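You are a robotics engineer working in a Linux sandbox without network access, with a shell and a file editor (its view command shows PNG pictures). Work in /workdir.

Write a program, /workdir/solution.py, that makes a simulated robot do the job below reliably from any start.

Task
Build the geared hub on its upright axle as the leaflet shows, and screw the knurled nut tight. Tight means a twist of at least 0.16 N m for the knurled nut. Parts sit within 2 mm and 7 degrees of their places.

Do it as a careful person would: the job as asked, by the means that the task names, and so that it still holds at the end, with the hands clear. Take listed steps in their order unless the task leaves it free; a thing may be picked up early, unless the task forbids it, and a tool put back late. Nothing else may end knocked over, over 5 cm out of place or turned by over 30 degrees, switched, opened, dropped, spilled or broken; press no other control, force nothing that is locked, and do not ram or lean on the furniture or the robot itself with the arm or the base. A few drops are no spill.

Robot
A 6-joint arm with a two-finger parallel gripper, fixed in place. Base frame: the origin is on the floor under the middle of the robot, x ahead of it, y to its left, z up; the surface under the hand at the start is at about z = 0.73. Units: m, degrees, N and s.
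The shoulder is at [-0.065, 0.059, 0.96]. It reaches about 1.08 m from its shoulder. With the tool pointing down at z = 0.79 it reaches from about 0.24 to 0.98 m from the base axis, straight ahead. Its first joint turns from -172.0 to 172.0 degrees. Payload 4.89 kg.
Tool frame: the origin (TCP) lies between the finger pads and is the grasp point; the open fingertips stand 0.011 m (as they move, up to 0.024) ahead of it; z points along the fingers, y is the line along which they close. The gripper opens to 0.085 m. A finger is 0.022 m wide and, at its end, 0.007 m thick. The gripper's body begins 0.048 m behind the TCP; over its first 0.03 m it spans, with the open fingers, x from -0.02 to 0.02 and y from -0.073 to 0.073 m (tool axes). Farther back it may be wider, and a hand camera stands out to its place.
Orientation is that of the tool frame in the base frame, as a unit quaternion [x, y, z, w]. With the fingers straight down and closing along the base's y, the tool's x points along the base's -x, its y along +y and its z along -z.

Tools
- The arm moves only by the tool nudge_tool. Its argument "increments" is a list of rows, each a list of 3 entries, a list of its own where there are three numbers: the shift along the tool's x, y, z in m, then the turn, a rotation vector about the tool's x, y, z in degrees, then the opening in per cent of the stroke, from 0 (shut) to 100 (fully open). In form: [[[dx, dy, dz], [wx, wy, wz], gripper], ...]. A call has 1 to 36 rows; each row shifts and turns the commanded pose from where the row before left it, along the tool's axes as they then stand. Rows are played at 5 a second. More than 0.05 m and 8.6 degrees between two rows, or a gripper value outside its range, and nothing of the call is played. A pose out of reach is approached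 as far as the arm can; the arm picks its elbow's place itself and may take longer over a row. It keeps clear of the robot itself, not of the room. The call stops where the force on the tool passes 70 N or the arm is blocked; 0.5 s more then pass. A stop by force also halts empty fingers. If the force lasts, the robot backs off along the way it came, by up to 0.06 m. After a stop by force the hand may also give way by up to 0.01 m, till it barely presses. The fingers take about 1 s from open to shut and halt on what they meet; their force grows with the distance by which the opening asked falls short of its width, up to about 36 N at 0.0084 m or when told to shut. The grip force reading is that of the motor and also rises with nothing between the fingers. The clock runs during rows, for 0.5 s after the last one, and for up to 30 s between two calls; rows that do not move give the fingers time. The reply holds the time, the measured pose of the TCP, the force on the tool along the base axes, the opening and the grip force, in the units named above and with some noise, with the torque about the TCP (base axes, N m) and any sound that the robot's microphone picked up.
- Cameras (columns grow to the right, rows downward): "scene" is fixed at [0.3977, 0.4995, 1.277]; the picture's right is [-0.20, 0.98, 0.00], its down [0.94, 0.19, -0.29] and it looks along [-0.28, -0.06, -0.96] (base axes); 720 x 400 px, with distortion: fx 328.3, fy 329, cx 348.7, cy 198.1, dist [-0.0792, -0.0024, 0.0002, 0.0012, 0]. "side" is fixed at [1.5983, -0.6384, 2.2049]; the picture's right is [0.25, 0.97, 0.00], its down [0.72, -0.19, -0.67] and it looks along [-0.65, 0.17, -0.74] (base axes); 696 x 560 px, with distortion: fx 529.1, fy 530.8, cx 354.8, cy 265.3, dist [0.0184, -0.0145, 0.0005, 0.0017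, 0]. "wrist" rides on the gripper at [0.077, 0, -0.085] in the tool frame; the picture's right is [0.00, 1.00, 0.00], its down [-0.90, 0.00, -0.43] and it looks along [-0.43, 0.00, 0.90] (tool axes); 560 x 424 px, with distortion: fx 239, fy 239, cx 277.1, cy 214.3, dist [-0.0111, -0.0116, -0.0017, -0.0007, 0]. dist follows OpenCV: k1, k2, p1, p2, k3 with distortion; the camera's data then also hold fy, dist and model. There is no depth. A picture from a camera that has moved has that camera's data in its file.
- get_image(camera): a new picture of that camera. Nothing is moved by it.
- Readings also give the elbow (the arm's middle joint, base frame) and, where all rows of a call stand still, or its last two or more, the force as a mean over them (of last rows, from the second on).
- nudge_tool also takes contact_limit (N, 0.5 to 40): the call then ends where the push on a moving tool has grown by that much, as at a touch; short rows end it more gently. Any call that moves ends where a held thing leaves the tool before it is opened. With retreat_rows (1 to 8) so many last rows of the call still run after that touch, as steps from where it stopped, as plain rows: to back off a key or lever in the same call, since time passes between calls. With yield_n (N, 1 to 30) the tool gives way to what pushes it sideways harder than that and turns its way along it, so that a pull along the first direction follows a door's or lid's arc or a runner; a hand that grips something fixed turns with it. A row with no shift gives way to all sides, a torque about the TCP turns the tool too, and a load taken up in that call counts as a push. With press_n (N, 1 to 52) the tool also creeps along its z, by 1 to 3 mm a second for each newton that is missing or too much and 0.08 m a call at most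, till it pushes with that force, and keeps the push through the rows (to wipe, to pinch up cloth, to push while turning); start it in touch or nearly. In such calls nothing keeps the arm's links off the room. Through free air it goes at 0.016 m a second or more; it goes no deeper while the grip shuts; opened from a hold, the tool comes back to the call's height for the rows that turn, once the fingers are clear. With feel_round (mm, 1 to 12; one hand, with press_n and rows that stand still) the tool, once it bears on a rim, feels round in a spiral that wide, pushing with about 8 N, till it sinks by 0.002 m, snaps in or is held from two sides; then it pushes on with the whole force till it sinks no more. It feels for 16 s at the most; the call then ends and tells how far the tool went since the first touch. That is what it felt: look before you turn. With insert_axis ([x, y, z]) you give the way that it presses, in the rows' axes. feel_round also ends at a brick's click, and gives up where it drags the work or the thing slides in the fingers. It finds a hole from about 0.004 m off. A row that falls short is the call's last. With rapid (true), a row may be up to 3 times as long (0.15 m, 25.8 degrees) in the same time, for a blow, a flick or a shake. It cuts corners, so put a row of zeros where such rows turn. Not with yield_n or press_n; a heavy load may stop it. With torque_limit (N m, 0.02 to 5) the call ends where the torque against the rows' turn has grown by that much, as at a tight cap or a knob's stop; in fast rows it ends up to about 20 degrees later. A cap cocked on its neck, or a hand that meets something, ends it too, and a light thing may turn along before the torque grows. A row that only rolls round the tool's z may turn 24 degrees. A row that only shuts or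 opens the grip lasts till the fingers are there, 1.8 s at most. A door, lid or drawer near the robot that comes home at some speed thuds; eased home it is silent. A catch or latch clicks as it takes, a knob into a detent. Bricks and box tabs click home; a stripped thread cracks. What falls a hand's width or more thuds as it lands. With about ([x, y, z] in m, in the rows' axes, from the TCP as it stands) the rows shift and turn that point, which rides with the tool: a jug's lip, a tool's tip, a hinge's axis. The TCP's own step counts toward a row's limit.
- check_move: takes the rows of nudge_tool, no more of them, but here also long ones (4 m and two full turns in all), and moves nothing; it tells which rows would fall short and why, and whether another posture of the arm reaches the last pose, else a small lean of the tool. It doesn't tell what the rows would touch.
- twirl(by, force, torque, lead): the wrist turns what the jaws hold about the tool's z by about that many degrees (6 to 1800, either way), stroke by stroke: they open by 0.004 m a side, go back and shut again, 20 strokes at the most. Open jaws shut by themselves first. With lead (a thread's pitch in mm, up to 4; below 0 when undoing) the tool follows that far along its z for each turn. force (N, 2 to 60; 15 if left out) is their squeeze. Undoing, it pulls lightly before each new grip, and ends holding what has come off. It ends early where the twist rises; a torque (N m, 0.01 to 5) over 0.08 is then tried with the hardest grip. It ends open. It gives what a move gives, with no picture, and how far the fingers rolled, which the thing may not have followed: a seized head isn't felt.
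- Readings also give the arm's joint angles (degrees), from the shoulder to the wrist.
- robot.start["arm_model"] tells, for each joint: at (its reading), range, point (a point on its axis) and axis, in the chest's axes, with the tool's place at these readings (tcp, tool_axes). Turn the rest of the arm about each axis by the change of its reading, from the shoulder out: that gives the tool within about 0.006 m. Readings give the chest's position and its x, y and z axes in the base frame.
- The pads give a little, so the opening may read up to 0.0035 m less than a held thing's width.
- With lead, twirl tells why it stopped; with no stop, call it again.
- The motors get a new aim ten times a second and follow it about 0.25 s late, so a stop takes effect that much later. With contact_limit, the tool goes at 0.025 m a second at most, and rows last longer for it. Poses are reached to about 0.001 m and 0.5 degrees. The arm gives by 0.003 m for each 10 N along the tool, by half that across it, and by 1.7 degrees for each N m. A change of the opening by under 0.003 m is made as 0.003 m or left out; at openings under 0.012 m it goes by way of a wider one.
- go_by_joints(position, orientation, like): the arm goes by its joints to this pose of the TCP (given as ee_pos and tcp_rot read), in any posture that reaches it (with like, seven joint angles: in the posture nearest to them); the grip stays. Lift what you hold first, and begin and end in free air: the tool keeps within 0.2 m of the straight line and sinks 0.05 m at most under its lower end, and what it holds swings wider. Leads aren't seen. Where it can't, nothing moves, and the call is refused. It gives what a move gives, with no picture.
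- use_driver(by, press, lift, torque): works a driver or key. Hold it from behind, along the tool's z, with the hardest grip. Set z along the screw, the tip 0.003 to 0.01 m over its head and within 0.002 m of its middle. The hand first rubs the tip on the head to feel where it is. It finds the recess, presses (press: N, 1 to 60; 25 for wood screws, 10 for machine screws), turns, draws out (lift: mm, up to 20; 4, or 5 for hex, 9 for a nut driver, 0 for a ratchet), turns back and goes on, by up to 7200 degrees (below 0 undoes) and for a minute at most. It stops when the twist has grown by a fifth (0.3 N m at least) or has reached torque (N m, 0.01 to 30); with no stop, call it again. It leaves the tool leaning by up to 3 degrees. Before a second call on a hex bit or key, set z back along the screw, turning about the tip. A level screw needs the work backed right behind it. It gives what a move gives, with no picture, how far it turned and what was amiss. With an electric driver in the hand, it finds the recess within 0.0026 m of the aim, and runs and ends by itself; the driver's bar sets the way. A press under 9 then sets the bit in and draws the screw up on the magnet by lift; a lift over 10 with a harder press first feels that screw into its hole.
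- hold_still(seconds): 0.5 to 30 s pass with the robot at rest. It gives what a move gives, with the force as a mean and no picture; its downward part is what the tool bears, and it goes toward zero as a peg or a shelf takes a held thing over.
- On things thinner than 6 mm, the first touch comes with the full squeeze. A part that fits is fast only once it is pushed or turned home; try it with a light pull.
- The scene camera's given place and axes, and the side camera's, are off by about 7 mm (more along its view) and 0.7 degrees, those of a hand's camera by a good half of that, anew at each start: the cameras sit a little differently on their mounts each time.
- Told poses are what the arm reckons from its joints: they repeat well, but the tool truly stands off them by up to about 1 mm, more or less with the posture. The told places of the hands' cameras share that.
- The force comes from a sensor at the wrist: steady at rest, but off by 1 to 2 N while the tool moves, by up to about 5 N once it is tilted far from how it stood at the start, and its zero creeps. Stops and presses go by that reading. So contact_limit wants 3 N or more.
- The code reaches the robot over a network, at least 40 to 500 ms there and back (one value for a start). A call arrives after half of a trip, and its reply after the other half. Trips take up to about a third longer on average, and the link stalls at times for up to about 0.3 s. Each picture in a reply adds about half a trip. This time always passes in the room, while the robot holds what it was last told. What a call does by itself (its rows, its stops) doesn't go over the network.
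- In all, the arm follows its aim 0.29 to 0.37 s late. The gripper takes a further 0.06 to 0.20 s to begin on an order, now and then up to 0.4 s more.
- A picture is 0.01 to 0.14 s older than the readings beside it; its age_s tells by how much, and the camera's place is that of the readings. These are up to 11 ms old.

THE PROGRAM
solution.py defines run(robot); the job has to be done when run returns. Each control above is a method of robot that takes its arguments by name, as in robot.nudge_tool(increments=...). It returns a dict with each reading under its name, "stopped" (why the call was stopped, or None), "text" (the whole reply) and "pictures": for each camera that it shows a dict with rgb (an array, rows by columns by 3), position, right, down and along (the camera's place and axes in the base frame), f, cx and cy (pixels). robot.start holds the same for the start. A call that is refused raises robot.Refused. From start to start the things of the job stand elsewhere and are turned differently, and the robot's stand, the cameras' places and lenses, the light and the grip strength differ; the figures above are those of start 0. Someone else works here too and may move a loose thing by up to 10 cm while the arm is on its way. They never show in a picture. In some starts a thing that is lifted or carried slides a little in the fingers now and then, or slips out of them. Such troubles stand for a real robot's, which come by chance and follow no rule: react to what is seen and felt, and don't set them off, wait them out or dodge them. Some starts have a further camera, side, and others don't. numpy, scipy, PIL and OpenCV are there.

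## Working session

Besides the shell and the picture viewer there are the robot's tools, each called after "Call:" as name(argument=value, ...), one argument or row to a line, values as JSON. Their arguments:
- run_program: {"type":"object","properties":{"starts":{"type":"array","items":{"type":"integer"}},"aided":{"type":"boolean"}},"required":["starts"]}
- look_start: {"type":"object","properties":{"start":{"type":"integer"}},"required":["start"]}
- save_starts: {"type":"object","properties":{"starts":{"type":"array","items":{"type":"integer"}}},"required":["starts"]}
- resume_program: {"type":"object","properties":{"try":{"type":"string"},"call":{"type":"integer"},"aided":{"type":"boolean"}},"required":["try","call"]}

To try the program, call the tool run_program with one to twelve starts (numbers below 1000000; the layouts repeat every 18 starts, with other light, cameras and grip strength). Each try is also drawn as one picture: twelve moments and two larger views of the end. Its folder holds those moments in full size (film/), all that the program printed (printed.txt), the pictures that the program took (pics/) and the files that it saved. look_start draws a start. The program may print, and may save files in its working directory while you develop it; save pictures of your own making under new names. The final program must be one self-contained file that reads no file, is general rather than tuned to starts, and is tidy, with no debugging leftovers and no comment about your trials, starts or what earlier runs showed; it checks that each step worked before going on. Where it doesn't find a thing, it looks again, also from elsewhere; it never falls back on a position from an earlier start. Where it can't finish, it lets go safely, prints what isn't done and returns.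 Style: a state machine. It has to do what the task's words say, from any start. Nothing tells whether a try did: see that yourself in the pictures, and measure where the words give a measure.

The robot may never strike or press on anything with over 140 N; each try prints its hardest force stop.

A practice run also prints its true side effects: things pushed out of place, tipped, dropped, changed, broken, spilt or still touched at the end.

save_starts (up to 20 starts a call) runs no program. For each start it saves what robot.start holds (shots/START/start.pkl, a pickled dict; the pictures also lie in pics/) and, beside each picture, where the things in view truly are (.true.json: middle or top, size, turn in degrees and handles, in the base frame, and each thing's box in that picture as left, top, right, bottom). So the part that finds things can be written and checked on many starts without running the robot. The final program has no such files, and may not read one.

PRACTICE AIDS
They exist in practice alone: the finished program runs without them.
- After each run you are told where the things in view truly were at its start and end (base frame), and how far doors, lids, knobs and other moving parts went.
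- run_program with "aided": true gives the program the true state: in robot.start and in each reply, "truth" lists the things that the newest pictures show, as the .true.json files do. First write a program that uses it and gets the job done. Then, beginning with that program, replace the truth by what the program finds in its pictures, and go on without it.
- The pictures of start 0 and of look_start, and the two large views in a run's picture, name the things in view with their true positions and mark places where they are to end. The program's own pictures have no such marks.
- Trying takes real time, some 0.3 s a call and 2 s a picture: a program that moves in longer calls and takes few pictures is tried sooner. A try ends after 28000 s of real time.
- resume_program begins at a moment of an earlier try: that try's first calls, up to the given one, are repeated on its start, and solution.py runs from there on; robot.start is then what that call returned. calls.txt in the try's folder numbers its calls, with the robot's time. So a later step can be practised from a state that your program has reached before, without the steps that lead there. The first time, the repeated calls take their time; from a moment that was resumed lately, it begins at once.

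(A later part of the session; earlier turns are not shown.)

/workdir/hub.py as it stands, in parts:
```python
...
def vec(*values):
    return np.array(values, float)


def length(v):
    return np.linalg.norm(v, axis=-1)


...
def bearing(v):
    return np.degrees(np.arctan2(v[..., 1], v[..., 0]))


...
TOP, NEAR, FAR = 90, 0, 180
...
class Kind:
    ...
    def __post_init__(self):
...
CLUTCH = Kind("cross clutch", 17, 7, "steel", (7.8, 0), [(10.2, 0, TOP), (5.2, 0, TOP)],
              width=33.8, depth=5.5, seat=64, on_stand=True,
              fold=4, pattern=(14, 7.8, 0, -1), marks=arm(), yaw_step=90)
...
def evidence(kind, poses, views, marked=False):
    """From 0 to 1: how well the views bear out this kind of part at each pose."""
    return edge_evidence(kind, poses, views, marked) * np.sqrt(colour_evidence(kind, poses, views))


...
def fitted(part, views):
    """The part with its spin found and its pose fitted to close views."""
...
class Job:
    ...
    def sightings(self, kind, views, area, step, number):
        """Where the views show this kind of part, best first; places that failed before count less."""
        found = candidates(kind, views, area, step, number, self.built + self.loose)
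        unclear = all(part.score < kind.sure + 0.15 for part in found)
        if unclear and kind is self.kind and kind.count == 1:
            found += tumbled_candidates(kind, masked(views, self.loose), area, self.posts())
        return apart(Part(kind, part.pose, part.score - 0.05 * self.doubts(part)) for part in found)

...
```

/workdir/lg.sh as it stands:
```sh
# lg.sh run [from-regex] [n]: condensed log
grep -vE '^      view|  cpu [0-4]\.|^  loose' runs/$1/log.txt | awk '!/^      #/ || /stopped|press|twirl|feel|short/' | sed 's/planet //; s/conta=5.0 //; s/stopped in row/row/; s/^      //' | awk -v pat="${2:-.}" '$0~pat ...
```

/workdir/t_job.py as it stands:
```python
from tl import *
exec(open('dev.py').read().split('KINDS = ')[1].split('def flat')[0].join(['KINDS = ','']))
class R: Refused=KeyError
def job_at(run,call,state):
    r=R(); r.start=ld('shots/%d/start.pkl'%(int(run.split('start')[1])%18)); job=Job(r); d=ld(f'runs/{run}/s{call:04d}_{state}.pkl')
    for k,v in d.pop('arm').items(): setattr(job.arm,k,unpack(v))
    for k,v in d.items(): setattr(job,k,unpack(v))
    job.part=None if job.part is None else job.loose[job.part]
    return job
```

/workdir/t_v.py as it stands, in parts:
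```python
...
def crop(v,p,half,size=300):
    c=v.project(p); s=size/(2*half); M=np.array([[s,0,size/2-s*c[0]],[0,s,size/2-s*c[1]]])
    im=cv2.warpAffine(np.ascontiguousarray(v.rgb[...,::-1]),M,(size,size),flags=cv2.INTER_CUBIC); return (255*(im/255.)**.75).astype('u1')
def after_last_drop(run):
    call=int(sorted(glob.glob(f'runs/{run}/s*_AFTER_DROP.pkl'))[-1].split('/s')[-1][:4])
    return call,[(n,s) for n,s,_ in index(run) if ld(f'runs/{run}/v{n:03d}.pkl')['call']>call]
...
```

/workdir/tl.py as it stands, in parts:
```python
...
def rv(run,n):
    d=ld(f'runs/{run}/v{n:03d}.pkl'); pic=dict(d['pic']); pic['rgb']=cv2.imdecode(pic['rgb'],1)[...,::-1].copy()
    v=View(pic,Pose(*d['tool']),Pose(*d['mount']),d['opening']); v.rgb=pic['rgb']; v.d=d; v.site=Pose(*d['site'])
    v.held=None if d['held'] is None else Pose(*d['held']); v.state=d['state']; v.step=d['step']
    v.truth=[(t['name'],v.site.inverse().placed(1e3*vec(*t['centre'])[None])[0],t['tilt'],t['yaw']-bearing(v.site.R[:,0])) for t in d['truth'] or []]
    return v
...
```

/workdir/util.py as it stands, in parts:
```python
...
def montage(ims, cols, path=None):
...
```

```bash
cd /workdir; sh lg.sh 034_start121 'step 12' 70 200; cat t_v.py
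```

```text
LOCATE step 12 cross clutch call 584
  located cross clutch [-129.66, 70.59, 11.56] lean 0.0 spin -0.1 score 0.69 TRUE [-129.8, 70.2, 10.9] tilt 0 yaw -0
GRASP step 12 cross clutch call 590
  climb [-0.06, 0.06, 0.0] score 0.66 TRUE [-129.8, 70.2, 10.9] tilt 0 yaw -0
  held [-0.67, 0.0, 21.63] level tilt 0.1
CARRY step 12 cross clutch call 600
#601 t790 r9 [-113.78, 62.1, 88.5] [90.0, 0.2] w0.0 F [0.4, 0.6, 0.2] Mz -0.02 row 3: the held thing left the tool; the commanded pose is now the measured one
AFTER_DROP step 12 cross clutch call 601
  dropped at [-113.78, 62.1, 88.5]
SEARCH_NEARBY step 12 cross clutch call 603
  truth TRUE [-122.8, 65.9, 10.9] tilt 33 yaw 18
  cpu 5.4
LOCATE step 12 cross clutch call 615
  located cross clutch [-122.55, 65.94, 12.24] lean 34.6 spin 19.3 score 0.61 TRUE [-122.8, 65.9, 10.9] tilt 33 yaw 18
GRASP step 12 cross clutch call 621
  climb [0.14, -0.53, -0.03] score 0.74 TRUE [-122.8, 65.9, 10.9] tilt 33 yaw 18
LOCATE step 12 cross clutch call 632
  located cross clutch [-119.16, 65.85, 18.39] lean 45.9 spin 21.1 score 0.52 TRUE [-122.8, 64.5, 10.9] tilt 34 yaw 22
GRASP step 12 cross clutch call 640
  climb [-0.54, 2.66, -0.14] score 0.56 TRUE [-122.8, 64.5, 10.9] tilt 34 yaw 22
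LOCATE step 12 cross clutch call 651
SEARCH_NEARBY step 12 cross clutch call 659
  truth TRUE [-114.3, 70.1, 9.9] tilt 22 yaw -0
  cpu 5.2
LOCATE step 12 cross clutch call 671
LOCATE step 12 cross clutch call 677
SURVEY step 12 cross clutch call 677
  cpu 11.8
LOCATE step 12 cross clutch call 713
SEARCH_NEARBY step 12 cross clutch call 719
  truth TRUE [-114.3, 70.1, 9.9] tilt 22 yaw -0
  cpu 5.4
LOCATE step 12 cross clutch call 731
SEARCH_NEARBY step 12 cross clutch call 737
  truth TRUE [-114.3, 70.1, 9.9] tilt 22 yaw -0
  cpu 5.5
LOCATE step 12 cross clutch call 749
LOCATE step 12 cross clutch call 755
SURVEY step 12 cross clutch call 755
  cpu 20.7
LOCATE step 12 cross clutch call 791
SEARCH_NEARBY step 12 cross clutch call 797
  truth TRUE [-114.3, 70.1, 9.9] tilt 22 yaw -0
LOCATE step 12 cross clutch call 809
SEARCH_NEARBY step 12 cross clutch call 815
  truth TRUE [-114.3, 70.1, 9.9] tilt 22 yaw -0
LOCATE step 12 cross clutch call 827
SURVEY step 12 cross clutch call 827
  cpu 14.8
LOCATE step 12 cross clutch call 863
SEARCH_NEARBY step 12 cross clutch call 869
  truth TRUE [-114.3, 70.1, 9.9] tilt 22 yaw -0
  cpu 5.8
LOCATE step 12 cross clutch call 881
SURVEY step 12 cross clutch call 881
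  cpu 13.2
LOCATE step 12 cross clutch call 917
SEARCH_NEARBY step 12 cross clutch call 923
  truth TRUE [-114.3, 70.1, 9.9] tilt 22 yaw -0
  cpu 5.8
LOCATE step 12 cross clutch call 935
SEARCH_NEARBY step 12 cross clutch call 941
  truth TRUE [-114.3, 70.1, 9.9] tilt 22 yaw -0
LOCATE step 12 cross clutch call 953
SURVEY step 12 cross clutch call 953
FINISH step 12 cross clutch call 953
from tl import *
def crop(v,p,half,size=300):
    c=v.project(p); s=size/(2*half); M=np.array([[s,0,size/2-s*c[0]],[0,s,size/2-s*c[1]]])
    im=cv2.warpAffine(np.ascontiguousarray(v.rgb[...,::-1]),M,(size,size),flags=cv2.INTER_CUBIC); return (255*(im/255.)**.75).astype('u1')
def after_last_drop(run):
    call=int(sorted(glob.glob(f'runs/{run}/s*_AFTER_DROP.pkl'))[-1].split('/s')[-1][:4])
    return call,[(n,s) for n,s,_ in index(run) if ld(f'runs/{run}/v{n:03d}.pkl')['call']>call]
if __name__=='__main__':
    ims=[]
    for run,p in (('032_start18',vec(-4.6,13.7,49.5)),('032_start22',vec(8.4,13.5,49)),('032_start26',vec(137.2,-90.5,22.3))):
        call,I=after_last_drop(run); print(run,call,I[:8])
        ims+=[crop(rv(run,n),p,55) for n,s in I[:5]]
    montage(ims,5,'t.png')
```

```bash
cd /workdir && export OMP_NUM_THREADS=1 OPENBLAS_NUM_THREADS=1 && awk '/call 621/{f=1} /call 677/{f=0} f' runs/034_start121/log.txt | cut -c1-200 | grep -v loose | head -70; python - <<'E'
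from t_v import *
run='034_start121'
call,I=after_last_drop(run); print(call,I[:22])
ims=[crop(rv(run,n),vec(-120,68,11),60) for n,s in I[3:18]]
montage(ims,5,'t.png')
E
```

```text
GRASP step 12 cross clutch call 621
      #622 t821 r16 [-118.09, 63.18, 64.4] [-205.4, 14.8] w85.3 F [0.1, 0.6, 0.2] Mz 0.02 
      #623 t823 r2 [-118.09, 63.18, 64.4] [-205.6, 14.7] w46.5 F [-0.1, 1.0, 0.3] Mz 0.03 
      #624 t824 r1 [-118.09, 63.18, 64.4] [-205.6, 14.7] w46.5 F [0.4, 0.8, -0.1] Mz 0.04 
      view 121
  climb [0.14, -0.53, -0.03] score 0.74 TRUE [-122.8, 65.9, 10.9] tilt 33 yaw 18
      #626 t826 r5 conta=5.0 [-117.39, 63.74, 42.1] [-204.9, 15.3] w46.5 F [-0.1, 0.7, 0.1] Mz 0.01 
      #627 t827 r2 conta=5.0 [-118.51, 64.31, 39.2] [-204.9, 15.5] w46.5 F [-0.1, 0.8, 0.1] Mz 0.02 
      #628 t828 r2 conta=5.0 [-117.67, 63.74, 37.2] [-204.9, 15.5] w46.5 F [-0.4, 0.4, -0.1] Mz 0.01 
      #629 t829 r2 conta=5.0 [-117.74, 63.81, 33.0] [-204.9, 15.5] w46.5 F [-0.1, 0.6, 0.0] Mz 0.03 
      #630 t831 r2 [-117.74, 63.81, 33.0] [-204.9, 15.5] w27.5 F [0.1, 0.7, 0.4] Mz 0.04 
      #631 t832 r2 [-117.74, 63.81, 33.1] [-204.9, 15.5] w46.0 F [0.0, 0.6, 0.4] Mz 0.02 
      #632 t833 r3 [-117.81, 63.32, 63.1] [-204.9, 15.5] w46.0 F [-0.2, 0.9, -0.1] Mz 0.0 
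  cpu 0.4
LOCATE step 12 cross clutch call 632
      #633 t834 r1 [-117.81, 63.32, 62.8] [-204.9, 15.5] w46.0 F [-0.3, 0.6, -0.2] Mz -0.01 
      #634 t836 r2 [-117.6, 63.67, 63.9] [-204.9, 15.5] w85.3 F [-0.3, 0.6, -0.3] Mz -0.01 
      #635 t838 r6 [-122.82, 66.52, 70.8] [-189.8, -0.2] w85.3 F [0.3, 0.8, 0.0] Mz -0.02 
      #636 t839 r1 [-122.82, 66.52, 70.8] [-189.8, -0.2] w85.3 F [0.6, 0.7, 0.1] Mz -0.02 
      view 122
      #638 t842 r11 [-122.05, 65.17, 70.2] [-110.2, -0.1] w85.3 F [0.5, 0.8, 0.3] Mz -0.03 
      #639 t843 r1 [-122.12, 65.24, 70.2] [-110.2, -0.1] w85.3 F [0.4, 0.4, 0.1] Mz -0.03 
      view 123
  located cross clutch [-119.16, 65.85, 18.39] lean 45.9 spin 21.1 score 0.52 TRUE [-122.8, 64.5, 10.9] tilt 34 yaw 22
  cpu 0.6
GRASP step 12 cross clutch call 640
      #641 t847 r16 [-119.36, 65.59, 70.2] [-224.6, -15.0] w85.3 F [0.6, 0.4, 0.1] Mz -0.05 
      #642 t849 r2 [-119.36, 65.59, 70.2] [-224.6, -15.0] w46.0 F [0.6, 0.5, 0.2] Mz -0.05 
      #643 t850 r1 [-119.36, 65.59, 70.2] [-224.6, -15.0] w46.0 F [0.6, 0.4, 0.1] Mz -0.04 
      view 124
  climb [-0.54, 2.66, -0.14] score 0.56 TRUE [-122.8, 64.5, 10.9] tilt 34 yaw 22
      #645 t852 r5 conta=5.0 [-119.5, 65.45, 49.3] [-225.1, -15.0] w46.0 F [0.5, 0.4, 0.9] Mz -0.04 
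      #646 t853 r2 conta=5.0 [-118.86, 66.08, 46.2] [-225.1, -15.0] w46.0 F [0.4, 0.4, 0.6] Mz -0.03 
      #647 t854 r2 conta=5.0 [-117.94, 65.58, 42.9] [-225.1, -15.0] w46.0 F [0.4, 0.8, 0.7] Mz -0.05 
      #648 t855 r2 conta=5.0 [-119.21, 65.59, 40.9] [-225.1, -15.0] w46.0 F [0.9, 0.6, 0.4] Mz -0.06 
      #649 t857 r2 [-119.14, 65.51, 41.3] [-225.1, -15.0] w0.0 F [0.4, 0.4, 2.1] Mz -0.04 
      #650 t858 r2 [-119.14, 65.51, 40.4] [-225.1, -15.0] w46.0 F [0.5, 0.2, 0.9] Mz -0.04 
      #651 t860 r3 [-119.29, 65.23, 70.6] [-225.1, -15.0] w46.0 F [0.4, 0.6, 0.1] Mz -0.07 
  cpu 0.4
LOCATE step 12 cross clutch call 651
      #652 t861 r1 [-119.29, 65.23, 70.3] [-225.1, -15.0] w46.0 F [0.5, 0.4, 0.0] Mz -0.05 
      #653 t862 r2 [-119.29, 65.23, 70.3] [-225.1, -15.0] w84.8 F [0.6, 0.5, 0.1] Mz -0.06 
      #654 t864 r4 [-119.35, 66.01, 78.0] [-239.5, -0.0] w84.8 F [0.2, 0.9, -0.1] Mz -0.03 
      #655 t865 r1 [-119.28, 65.94, 77.9] [-239.5, -0.0] w84.8 F [0.6, 0.9, 0.0] Mz -0.03 
      view 125
      #657 t868 r12 [-119.0, 66.08, 76.1] [40.0, 0.1] w84.8 F [0.3, 0.3, 0.4] Mz -0.02 
      #658 t869 r1 [-119.0, 66.08, 76.2] [40.0, 0.1] w84.8 F [0.4, 0.3, 0.3] Mz -0.03 
      view 126
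  cpu 0.5
SEARCH_NEARBY step 12 cross clutch call 659
      #660 t871 r5 [-142.16, 91.41, 126.1] [50.0, -24.7] w84.8 F [-1.4, 1.1, 0.1] Mz 0.06 
      #661 t872 r1 [-142.24, 91.2, 125.9] [50.0, -24.7] w84.8 F [-1.5, 0.9, 0.2] Mz 0.06 
      view 127
      #663 t874 r4 [-141.94, 22.04, 125.7] [50.0, -25.2] w84.8 F [-1.4, 0.7, 0.1] Mz 0.07 
      #664 t874 r1 [-141.87, 22.12, 125.7] [50.0, -25.2] w84.8 F [-1.4, 0.7, -0.3] Mz 0.08 
      view 128
      #666 t877 r11 [-96.54, 22.15, 126.4] [-229.9, -25.4] w84.8 F [0.1, 0.6, 0.7] Mz -0.05 
      #667 t878 r1 [-96.61, 22.22, 126.4] [-230.0, -25.4] w84.8 F [0.1, 0.4, 0.4] Mz -0.05 
      view 129
      #669 t880 r4 [-95.75, 115.63, 126.2] [-230.1, -25.0] w84.8 F [0.6, 0.4, 0.4] Mz -0.07 
      #670 t881 r1 [-95.68, 115.42, 126.2] [-230.0, -25.0] w84.8 F [0.3, 0.6, 0.5] Mz -0.06 
      view 130
  truth TRUE [-114.3, 70.1, 9.9] tilt 22 yaw -0
  cpu 5.2
LOCATE step 12 cross clutch call 671
      #672 t888 r5 [-114.59, 73.42, 61.5] [-229.8, 0.2] w84.8 F [0.4, 0.5, 0.2] Mz -0.02 
      #673 t888 r1 [-114.59, 73.28, 61.6] [-229.8, 0.2] w84.8 F [0.3, 0.7, 0.3] Mz -0.02 
      view 131
      #675 t892 r12 [-113.81, 71.79, 61.2] [49.8, -0.1] w84.8 F [0.6, 0.8, -0.1] Mz -0.01 
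      #676 t892 r1 [-113.81, 71.79, 61.1] [49.9, -0.1] w84.8 F [0.8, 0.8, -0.2] Mz -0.03 
601 [(115, 'SEARCH_NEARBY'), (116, 'SEARCH_NEARBY'), (117, 'SEARCH_NEARBY'), (118, 'SEARCH_NEARBY'), (119, 'LOCATE'), (120, 'LOCATE'), (121, 'GRASP'), (122, 'LOCATE'), (123, 'LOCATE'), (124, 'GRASP'), (125, 'LOCATE'), (126, 'LOCATE'), (127, 'SEARCH_NEARBY'), (128, 'SEARCH_NEARBY'), (129, 'SEARCH_NEARBY'), (130, 'SEARCH_NEARBY'), (131, 'LOCATE'), (132, 'LOCATE'), (133, 'SURVEY'), (134, 'SURVEY'), (135, 'SURVEY'), (136, 'SURVEY')]
```

View /workdir/t.png

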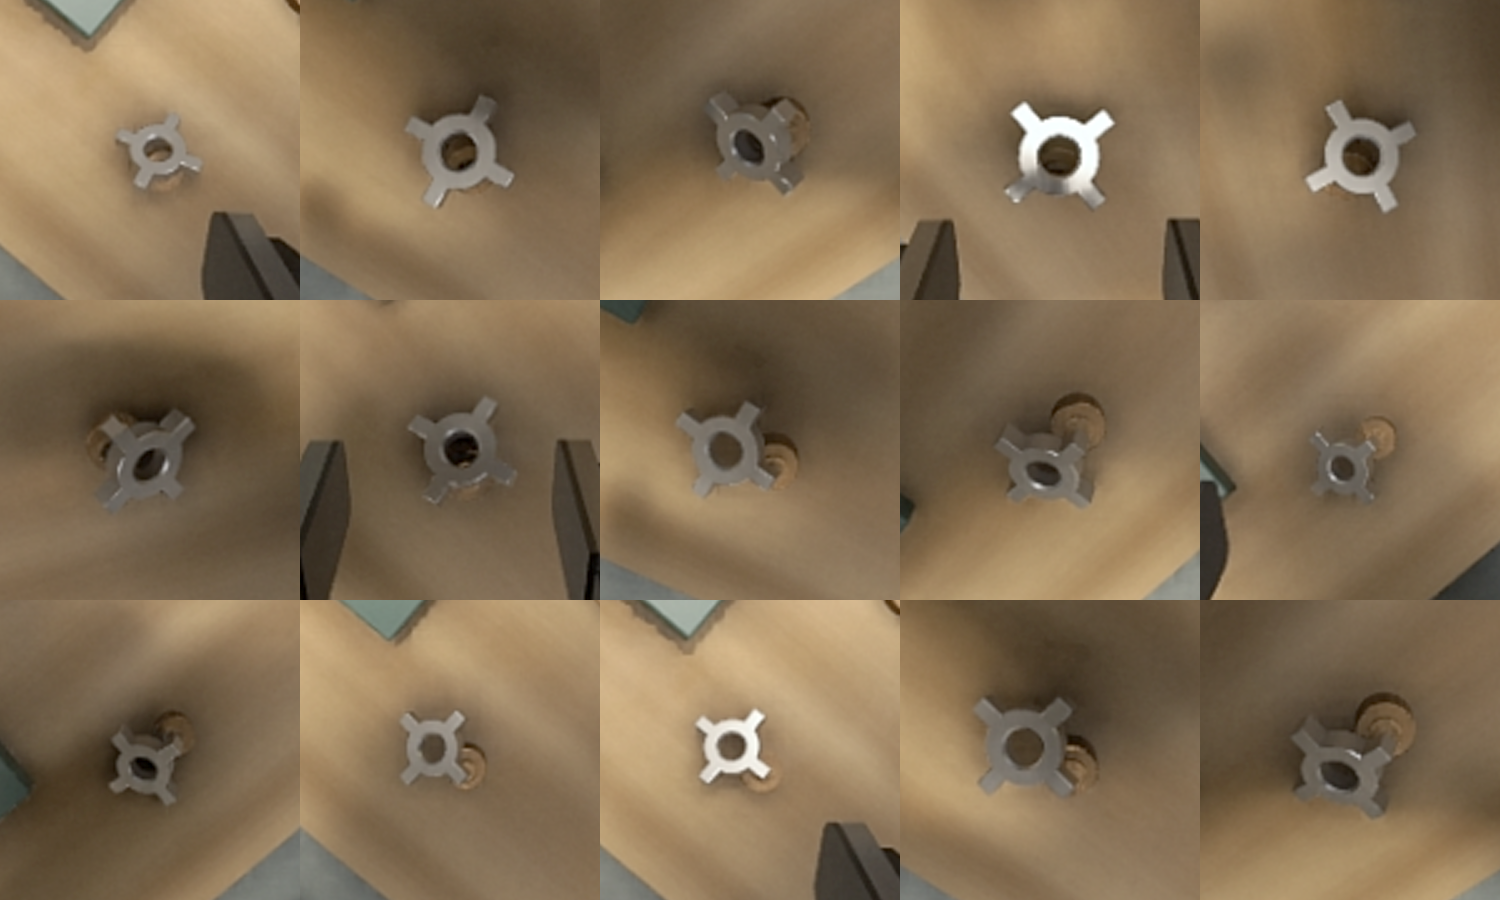

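```bash
cd /workdir && export OMP_NUM_THREADS=1 OPENBLAS_NUM_THREADS=1 && cat > t_cl.py <<'E'
from t_job import *
run='034_start121'
job=job_at(run,651,'LOCATE'); job.loose=[p for p in job.loose if p.kind is not CLUTCH]
print(job.stands, [(p.pose.p) for p in job.doubted])
job.doubted=[]
for ns,c in (((119,120),vec(-122.8,65.9,11)),((122,123),vec(-122.8,64.5,11)),((125,126),vec(-119,66,11)),((131,132),vec(-114,70,11))):
    views=[rv(run,n) for n in ns]
    found=job.sightings(CLUTCH,views,(c-14,c+14),1.0,2)
    print(ns,[(t[1],t[2],t[3]) for t in views[0].truth if t[0]==CLUTCH.name])
    for p in found[:2]:
        f=fitted(p,views); print('  ',p.pose.p,round(p.pose.lean),'%.2f'%p.score,'->',f.pose.p,round(f.pose.lean),round(bearing(f.pose.axis)),'%.2f'%evidence(CLUTCH,f.pose[None],views)[0],'%.2f'%evidence(CLUTCH,f.pose[None],views,True)[0])
E
python t_cl.py
```

```text
[(np.float64(-130.39360388874687), np.float64(-114.1592093130009), 15, 11.0), (np.float64(-130.03226809471457), np.float64(-24.009952969874654), 22.3, 11.0), (np.float64(-129.66476237184278), np.float64(70.5868004378464), 17, 11.0)] [array([-122.55,   65.94,   12.24]), array([-119.16,   65.85,   18.39])]
(119, 120) [(array([-122.76,   65.89,   10.95]), 33, np.float64(17.77806990596774))]
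   [-122.26   64.28   15.57] 47 0.60 -> [-122.69   66.59   11.05] 32 -34 0.57 0.64
(122, 123) [(array([-122.76,   64.48,   10.95]), 34, np.float64(21.77806990596774))]
   [-119.97   66.24   15.97] 46 0.57 -> [-122.41   65.84   11.38] 34 -34 0.61 0.72
(125, 126) [(array([-114.25,   70.1 ,    9.95]), 22, np.float64(-0.22193009403225972))]
   [-114.33   69.01   14.67] 37 0.53 -> [-114.43   71.14    9.45] 21 -1 0.60 0.67
(131, 132) [(array([-114.25,   70.1 ,    9.95]), 22, np.float64(-0.22193009403225972))]
   [-114.48   69.75   13.76] 39 0.54 -> [-114.61   71.27    9.74] 21 0 0.61 0.68
```

```bash
cd /workdir && cat t_loc.py stress.py firsts.py; grep -h "located" runs/03[1-4]_*/log.txt | grep -v "lean [0-7]\.[0-9] " | grep -v "located planet pin" | sed 's/  located //; s/planet //' | cut -c1-150 | head -70
```

```text
import sys,re,glob,numpy as np
for f in sorted(sum([glob.glob(f'runs/{a}*/log.txt') for a in sys.argv[1:]],[])):
    for l in open(f):
        m=re.match(r'  located (.*) (\[.*?\]) lean (\S+) spin \S+ score (\S+) TRUE (\[.*?\]) tilt (\S+)',l)
        if m:
            d=np.array(eval(m[2]))-eval(m[5]); t=float(m[6]); t=min(t,180-t)
            if np.abs(d).max()>2 or abs(float(m[3])-t)>7: print(f[5:-8],m[1],m[2],'err',d.round(1),'lean',m[3],m[6],'score',m[4])

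# practice only: lets each part fall once on its way, to try the recovery
_carry = Job.carry
STRESS = dict(done=set())
def carry(self):
    arm, step = self.arm, len(self.built)
    if 'dice' not in STRESS:
        STRESS['dice'] = np.random.default_rng(int(arm.first_view.image.sum()) % 100000)
        STRESS['first'] = STRESS['dice'].choice(FIRSTS); log('  stress from', STRESS['first'])
    dice = STRESS['dice']
    if step >= STRESS['first'] and step not in STRESS['done'] and (step not in (3, 4, 7, 8) or dice.uniform() < 0.3):
        STRESS['done'].add(step)
        goal = self.tool_for(self.seat).raised(AXLE_TOP + 10 - self.kind.seat)
        points = np.r_[hand_points(arm.opening), self.held.placed(self.kind.body)]
        floor = max([HOLDER_TOP + 15] + [post_of(part)[3] for part in self.loose])
        route = plan_route(arm, goal, points, self.posts(), floor)
        k = min(int(dice.uniform(0.35, 1.1) * len(route)), 32)
        poses = (route + [goal] * 8)[:k + 3]; rows = []
        for i, (last, pose) in enumerate(zip([arm.tool] + poses, poses)):
            s = last.inverse() @ pose
            rows.append([(s.p / 1e3).tolist(), Rotation.from_matrix(s.R).as_rotvec(degrees=True).tolist(), 0 if i < k - 1 else min(100, (self.kind.width + 20) / .85)])
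        arm.reading = arm.robot.nudge_tool(increments=rows)
        arm.held_width = None; arm.stroke = rows[-1][2]
        log('  forced drop in row', k, 'of', len(route))
        raise Dropped()
    return _carry(self)
Job.carry = carry
FIRSTS = [0, 0, 2, 6, 9, 11, 13]
knurled nut [326.44, -182.01, 0.14] lean 46.3 spin -0.2 score 0.80 TRUE [326.6, -183.0, -0.8] tilt 45 yaw 43
cage [-75.65, -47.53, 17.75] lean 25.1 spin -20.9 score 0.66 TRUE [-75.4, -47.5, 18.0] tilt 26 yaw -106
gear [-4.93, -182.59, -4.28] lean 90.0 spin -0.1 score 0.51 TRUE [-5.1, -182.4, -4.0] tilt 90 yaw 180
gear ring [-106.34, -186.92, 8.74] lean 20.4 spin -3.8 score 0.67 TRUE [-106.2, -186.2, 8.0] tilt 20 yaw -28
gear ring [-164.17, -183.24, 10.07] lean 22.6 spin -2.7 score 0.66 TRUE [-163.7, -182.2, 10.6] tilt 23 yaw 98
blue bearing [111.0, -185.67, -1.93] lean 33.9 spin -0.2 score 0.86 TRUE [111.3, -185.0, -1.4] tilt 32 yaw 65
cage [-234.06, -178.5, 5.75] lean 23.7 spin -19.0 score 0.80 TRUE [-233.9, -178.9, 5.5] tilt 24 yaw -112
cage [-246.33, -185.37, 3.52] lean 19.4 spin 41.8 score 0.73 TRUE [-246.6, -186.4, 2.9] tilt 19 yaw 42
gear [48.42, 71.54, 7.7] lean 90.0 spin 0.7 score 0.47 TRUE [48.3, 71.9, 8.5] tilt 90 yaw 1
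cage plate [-120.39, -20.81, 10.69] lean 19.8 spin -10.8 score 0.69 TRUE [-119.9, -19.8, 11.5] tilt 20 yaw -11
cage plate [-118.17, -20.49, 9.99] lean 19.5 spin -6.2 score 0.70 TRUE [-116.7, -21.3, 11.4] tilt 20 yaw -6
gear ring [-123.03, -61.92, 16.06] lean 9.1 spin -4.4 score 0.64 TRUE [-122.8, -62.3, 16.4] tilt 9 yaw -67
blue bearing [355.48, -182.97, -1.13] lean 41.0 spin -0.2 score 0.83 TRUE [355.9, -183.4, -0.6] tilt 40 yaw 165
axle sleeve [67.63, 69.17, 8.3] lean 90.0 spin -48.6 score 0.66 TRUE [68.5, 68.3, 9.4] tilt 90 yaw -47
cage plate [-96.17, -41.32, 10.68] lean 17.5 spin -8.1 score 0.76 TRUE [-95.4, -40.5, 9.8] tilt 161 yaw 172
cage [-233.42, -179.58, 4.97] lean 24.0 spin -18.7 score 0.74 TRUE [-234.6, -181.1, 4.9] tilt 25 yaw -112
gear [264.22, -179.92, -4.3] lean 90.0 spin 0.3 score 0.43 TRUE [265.0, -180.0, -3.2] tilt 90 yaw -1
gear ring [7.91, -3.39, 65.85] lean 34.5 spin 2.7 score 0.65 TRUE [8.2, -4.0, 65.3] tilt 35 yaw -56
cage [-269.53, 145.2, 3.93] lean 21.0 spin 19.5 score 0.68 TRUE [-268.2, 146.7, 4.8] tilt 21 yaw 19
cage [-233.45, -179.27, 5.47] lean 24.1 spin -19.2 score 0.78 TRUE [-232.8, -179.6, 4.7] tilt 25 yaw -112
gear [276.39, -183.37, -3.78] lean 29.7 spin 1.7 score 0.72 TRUE [277.2, -183.6, -4.3] tilt 31 yaw -28
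cage [-222.89, -180.21, 4.73] lean 22.4 spin 14.0 score 0.78 TRUE [-223.8, -180.6, 4.9] tilt 24 yaw 107
gear ring [-414.23, -8.95, 8.23] lean 18.4 spin 0.7 score 0.83 TRUE [-414.7, -8.5, 7.9] tilt 18 yaw 177
gear ring [-414.18, -9.05, 8.45] lean 18.3 spin 0.6 score 0.81 TRUE [-414.7, -8.5, 7.9] tilt 18 yaw 177
gear ring [-414.22, -9.01, 8.97] lean 18.6 spin 1.4 score 0.61 TRUE [-414.7, -8.5, 7.9] tilt 18 yaw 177
blue bearing [355.55, -182.56, -1.1] lean 42.0 spin -0.2 score 0.84 TRUE [356.0, -183.1, -0.8] tilt 40 yaw 165
gear [263.89, -180.29, -4.4] lean 90.0 spin -1.3 score 0.46 TRUE [265.2, -179.8, -3.8] tilt 90 yaw -1
cross clutch [-122.55, 65.94, 12.24] lean 34.6 spin 19.3 score 0.61 TRUE [-122.8, 65.9, 10.9] tilt 33 yaw 18
cross clutch [-119.16, 65.85, 18.39] lean 45.9 spin 21.1 score 0.52 TRUE [-122.8, 64.5, 10.9] tilt 34 yaw 22
cage [-269.8, 144.35, 2.87] lean 20.8 spin 19.4 score 0.70 TRUE [-271.0, 144.9, 4.7] tilt 21 yaw 19
blue bearing [96.53, -180.07, 0.13] lean 49.0 spin -0.7 score 0.85 TRUE [95.6, -180.4, 0.7] tilt 48 yaw -10
```

```bash
cd /workdir && export OMP_NUM_THREADS=1 OPENBLAS_NUM_THREADS=1 && cat > t_cl.py <<'E'
from t_job import *
run='034_start121'
job=job_at(run,651,'LOCATE'); job.loose=[p for p in job.loose if p.kind is not CLUTCH]
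job.doubted=[]
dice=np.random.default_rng(1)
base=list(CLUTCH.rims)
for name,rims in (('old',base),('far',base+[(5.2,7,FAR)]),('far+near',base+[(5.2,7,FAR),(10.2,7,NEAR)])):
  CLUTCH.rims=rims; CLUTCH.__post_init__(); print(name)
  for ns in ((112,113),(119,120),(122,123),(125,126),(131,132)):
    views=[rv(run,n) for n in ns]
    if views[0].state!='LOCATE': ns=(ns[0]-1,ns[1]-1); views=[rv(run,n) for n in ns]
    T=[t for t in views[0].truth if t[0]==CLUTCH.name][0]; out=''
    for k in range(4):
        c=T[1]+dice.uniform(-5,5,3)
        p=job.sightings(CLUTCH,views,(c-14,c+14),1.0,2)[0]
        f=fitted(p,views); g=fitted(f,views)
        out+=' | %.2f e%.1f/%.1f/%.1f l%.0f/%.0f/%.0f'%(p.score,*[length(q.pose.p-T[1]) for q in (p,f,g)],*[q.pose.lean-T[2] for q in (p,f,g)])
    print(ns,out)
E
python t_cl.py
```

```text
old
(112, 113)  | 0.69 e0.6/0.8/0.8 l0/0/0 | 0.69 e0.6/0.8/0.8 l0/0/0 | 0.69 e0.7/0.8/0.8 l0/0/0 | 0.69 e0.6/0.8/0.8 l0/0/0
(119, 120)  | 0.60 e5.4/1.6/0.8 l9/2/-1 | 0.60 e4.4/1.3/0.8 l9/2/-1 | 0.60 e4.4/1.8/0.8 l9/3/-1 | 0.60 e8.1/7.4/7.4 l11/9/9
(122, 123)  | 0.57 e4.6/1.3/1.3 l9/-2/-2 | 0.57 e4.7/1.3/1.3 l9/-1/-2 | 0.57 e4.4/3.2/1.3 l17/11/-2 | 0.57 e10.6/8.9/8.7 l5/4/8
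(125, 126)  | 0.52 e7.1/6.8/1.0 l15/15/-1 | 0.53 e5.2/1.1/1.2 l15/-1/-1 | 0.53 e1.4/1.2/1.2 l2/-1/-1 | 0.51 e1.0/1.2/1.2 l-3/-1/-1
(131, 132)  | 0.52 e5.1/6.5/7.9 l21/21/18 | 0.53 e3.6/1.3/1.3 l18/-1/-1 | 0.52 e4.3/1.2/1.3 l19/-1/-2 | 0.52 e5.2/2.4/1.3 l20/7/-1
far
(112, 113)  | 0.64 e0.7/0.7/0.8 l0/0/0 | 0.64 e0.7/0.7/0.8 l0/0/0 | 0.64 e0.7/0.7/0.8 l0/0/0 | 0.64 e0.7/0.7/0.8 l0/0/0
(119, 120)  | 0.52 e8.5/9.2/9.2 l13/7/8 | 0.52 e11.4/9.5/9.2 l11/9/7 | 0.53 e5.9/5.4/0.9 l12/16/1 | 0.51 e9.1/9.4/9.2 l12/8/8
(122, 123)  | 0.48 e11.8/10.5/9.8 l12/12/9 | 0.49 e1.0/1.2/1.2 l-8/-3/-3 | 0.49 e1.4/1.2/1.2 l-8/-3/-3 | 0.49 e2.8/1.2/1.2 l14/-3/-3
(125, 126)  | 0.47 e1.9/1.2/1.2 l-22/-1/-1 | 0.47 e1.9/1.2/1.2 l-22/-1/-1 | 0.47 e1.9/1.2/1.2 l-22/-1/-1 | 0.47 e1.9/1.2/1.2 l-22/-1/-1
(131, 132)  | 0.42 e2.1/1.3/1.3 l-22/-2/-2 | 0.44 e1.6/1.3/1.3 l1/-2/-2 | 0.42 e2.0/1.3/1.3 l-22/-2/-2 | 0.42 e2.1/1.3/1.3 l-22/-2/-2
far+near
(112, 113)  | 0.51 e0.7/0.8/0.8 l0/0/0 | 0.51 e0.7/0.8/0.8 l0/0/0 | 0.51 e0.7/0.8/0.8 l0/0/0 | 0.51 e0.7/0.8/0.8 l0/0/0
(119, 120)  | 0.46 e6.4/7.0/7.0 l12/11/11 | 0.47 e4.2/0.8/0.9 l13/-2/-2 | 0.46 e4.8/1.0/0.9 l12/1/-2 | 0.45 e7.3/7.1/7.0 l12/11/11
(122, 123)  | 0.46 e1.4/1.2/1.2 l-5/-4/-4 | 0.45 e0.8/1.2/1.2 l-10/-4/-4 | 0.47 e1.3/1.2/1.2 l-7/-4/-4 | 0.46 e2.6/1.2/1.2 l-14/-4/-4
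(125, 126)  | 0.42 e1.8/1.2/1.2 l-22/-1/-1 | 0.42 e1.7/1.2/1.2 l-22/-1/-1 | 0.42 e1.8/1.2/1.2 l-22/-1/-1 | 0.42 e1.7/1.2/1.2 l-22/-1/-1
(131, 132)  | 0.38 e2.4/1.3/1.3 l2/-1/-1 | 0.35 e2.0/1.3/1.3 l-22/-1/-1 | 0.35 e2.0/1.3/1.3 l-22/-1/-1 | 0.35 e2.0/1.3/1.3 l-22/-1/-1
```

```bash
cd /workdir && export OMP_NUM_THREADS=1 OPENBLAS_NUM_THREADS=1 && cat > t_cl.py <<'E'
from t_job import *
run='034_start121'
job=job_at(run,651,'LOCATE'); job.loose=[p for p in job.loose if p.kind is not CLUTCH]
job.doubted=[]
dice=np.random.default_rng(1)
hub.apart=lambda parts: sorted(parts,key=lambda p:-p.score)
for ns in ((119,120),(122,123),(125,126),(131,132)):
    views=[rv(run,n) for n in ns]
    T=[t for t in views[0].truth if t[0]==CLUTCH.name][0]
    for k in range(4):
        c=T[1]+dice.uniform(-5,5,3); out=''; t=time.time()
        for p in job.sightings(CLUTCH,views,(c-14,c+14),1.0,2)[:6]:
            f=fitted(fitted(p,views),views)
            out+=' | %.2f m%.2f e%.1f l%.0f'%(p.score,evidence(CLUTCH,f.pose[None],views,True)[0],length(f.pose.p-T[1]),f.pose.lean-T[2])
        print(ns,out,'%.1fs'%(time.time()-t))
E
python t_cl.py
```

```text
(119, 120)  | 0.61 m0.64 e0.8 l-1 | 0.59 m0.64 e0.8 l-1 | 0.57 m0.32 e8.8 l13 | 0.55 m0.29 e13.7 l10 | 0.50 m0.64 e0.8 l-1 | 0.42 m0.50 e7.7 l-3 0.5s
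(119, 120)  | 0.60 m0.33 e6.7 l5 | 0.60 m0.64 e0.8 l-1 | 0.52 m0.29 e13.7 l10 | 0.51 m0.65 e0.8 l-1 | 0.50 m0.65 e0.8 l-1 | 0.42 m0.50 e7.7 l-3 0.5s
(119, 120)  | 0.60 m0.45 e3.1 l2 | 0.58 m0.65 e0.8 l-1 | 0.58 m0.31 e9.0 l11 | 0.52 m0.64 e0.8 l-1 | 0.50 m0.64 e0.8 l-1 | 0.42 m0.50 e7.8 l-3 0.5s
(119, 120)  | 0.61 m0.64 e0.8 l-1 | 0.60 m0.64 e0.7 l-1 | 0.58 m0.29 e8.6 l9 | 0.50 m0.64 e0.8 l-1 | 0.49 m0.64 e0.8 l-1 | 0.42 m0.50 e7.7 l-3 0.5s
(122, 123)  | 0.57 m0.74 e1.3 l-2 | 0.57 m0.74 e1.3 l-2 | 0.56 m0.74 e1.3 l-2 | 0.55 m0.30 e13.8 l12 | 0.54 m0.74 e1.3 l-2 | 0.37 m0.46 e7.2 l-34 0.6s
(122, 123)  | 0.58 m0.74 e1.3 l-2 | 0.56 m0.74 e1.3 l-2 | 0.56 m0.30 e8.7 l7 | 0.55 m0.74 e1.3 l-2 | 0.53 m0.29 e9.4 l10 | 0.38 m0.49 e8.4 l-4 0.6s
(122, 123)  | 0.57 m0.74 e1.3 l-2 | 0.56 m0.74 e1.3 l-2 | 0.54 m0.29 e13.9 l12 | 0.54 m0.74 e1.3 l-2 | 0.43 m0.74 e1.3 l-2 | 0.38 m0.49 e8.4 l-4 0.6s
(122, 123)  | 0.56 m0.74 e1.3 l-2 | 0.55 m0.34 e8.4 l11 | 0.54 m0.74 e1.3 l-2 | 0.54 m0.29 e13.8 l11 | 0.42 m0.74 e1.3 l-2 | 0.38 m0.49 e8.4 l-4 0.6s
(125, 126)  | 0.51 m0.41 e7.8 l17 | 0.51 m0.67 e1.2 l-1 | 0.50 m0.67 e1.2 l-1 | 0.48 m0.23 e13.8 l5 | 0.48 m0.67 e1.2 l-1 | 0.42 m0.39 e8.6 l-1 0.5s
(125, 126)  | 0.53 m0.67 e1.2 l-1 | 0.52 m0.67 e1.2 l-1 | 0.51 m0.67 e1.2 l-1 | 0.49 m0.29 e7.3 l1 | 0.47 m0.67 e1.2 l-1 | 0.42 m0.39 e8.6 l-1 0.5s
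(125, 126)  | 0.54 m0.67 e1.2 l-1 | 0.52 m0.67 e1.2 l-1 | 0.51 m0.23 e13.8 l5 | 0.51 m0.67 e1.2 l-1 | 0.50 m0.67 e1.2 l-1 | 0.42 m0.39 e8.6 l-1 0.6s
(125, 126)  | 0.52 m0.67 e1.2 l-1 | 0.51 m0.31 e6.7 l1 | 0.51 m0.67 e1.2 l-1 | 0.51 m0.67 e1.2 l-1 | 0.46 m0.25 e8.8 l16 | 0.42 m0.39 e8.6 l-1 0.6s
(131, 132)  | 0.52 m0.68 e1.3 l-2 | 0.50 m0.30 e8.5 l21 | 0.50 m0.15 e9.6 l13 | 0.48 m0.68 e1.3 l-2 | 0.46 m0.68 e1.3 l-1 | 0.37 m0.36 e8.1 l3 0.5s
(131, 132)  | 0.51 m0.68 e1.3 l-1 | 0.51 m0.33 e6.0 l-2 | 0.51 m0.68 e1.3 l-2 | 0.48 m0.68 e1.3 l-1 | 0.46 m0.24 e12.2 l2 | 0.37 m0.36 e8.1 l3 0.5s
(131, 132)  | 0.51 m0.68 e1.3 l-1 | 0.51 m0.68 e1.3 l-1 | 0.50 m0.32 e8.1 l18 | 0.48 m0.68 e1.3 l-2 | 0.48 m0.28 e7.5 l5 | 0.37 m0.36 e8.1 l3 0.5s
(131, 132)  | 0.53 m0.68 e1.3 l-2 | 0.52 m0.68 e1.3 l-2 | 0.50 m0.30 e8.1 l19 | 0.49 m0.26 e12.7 l6 | 0.48 m0.68 e1.3 l-1 | 0.37 m0.36 e8.1 l3 0.5s
```

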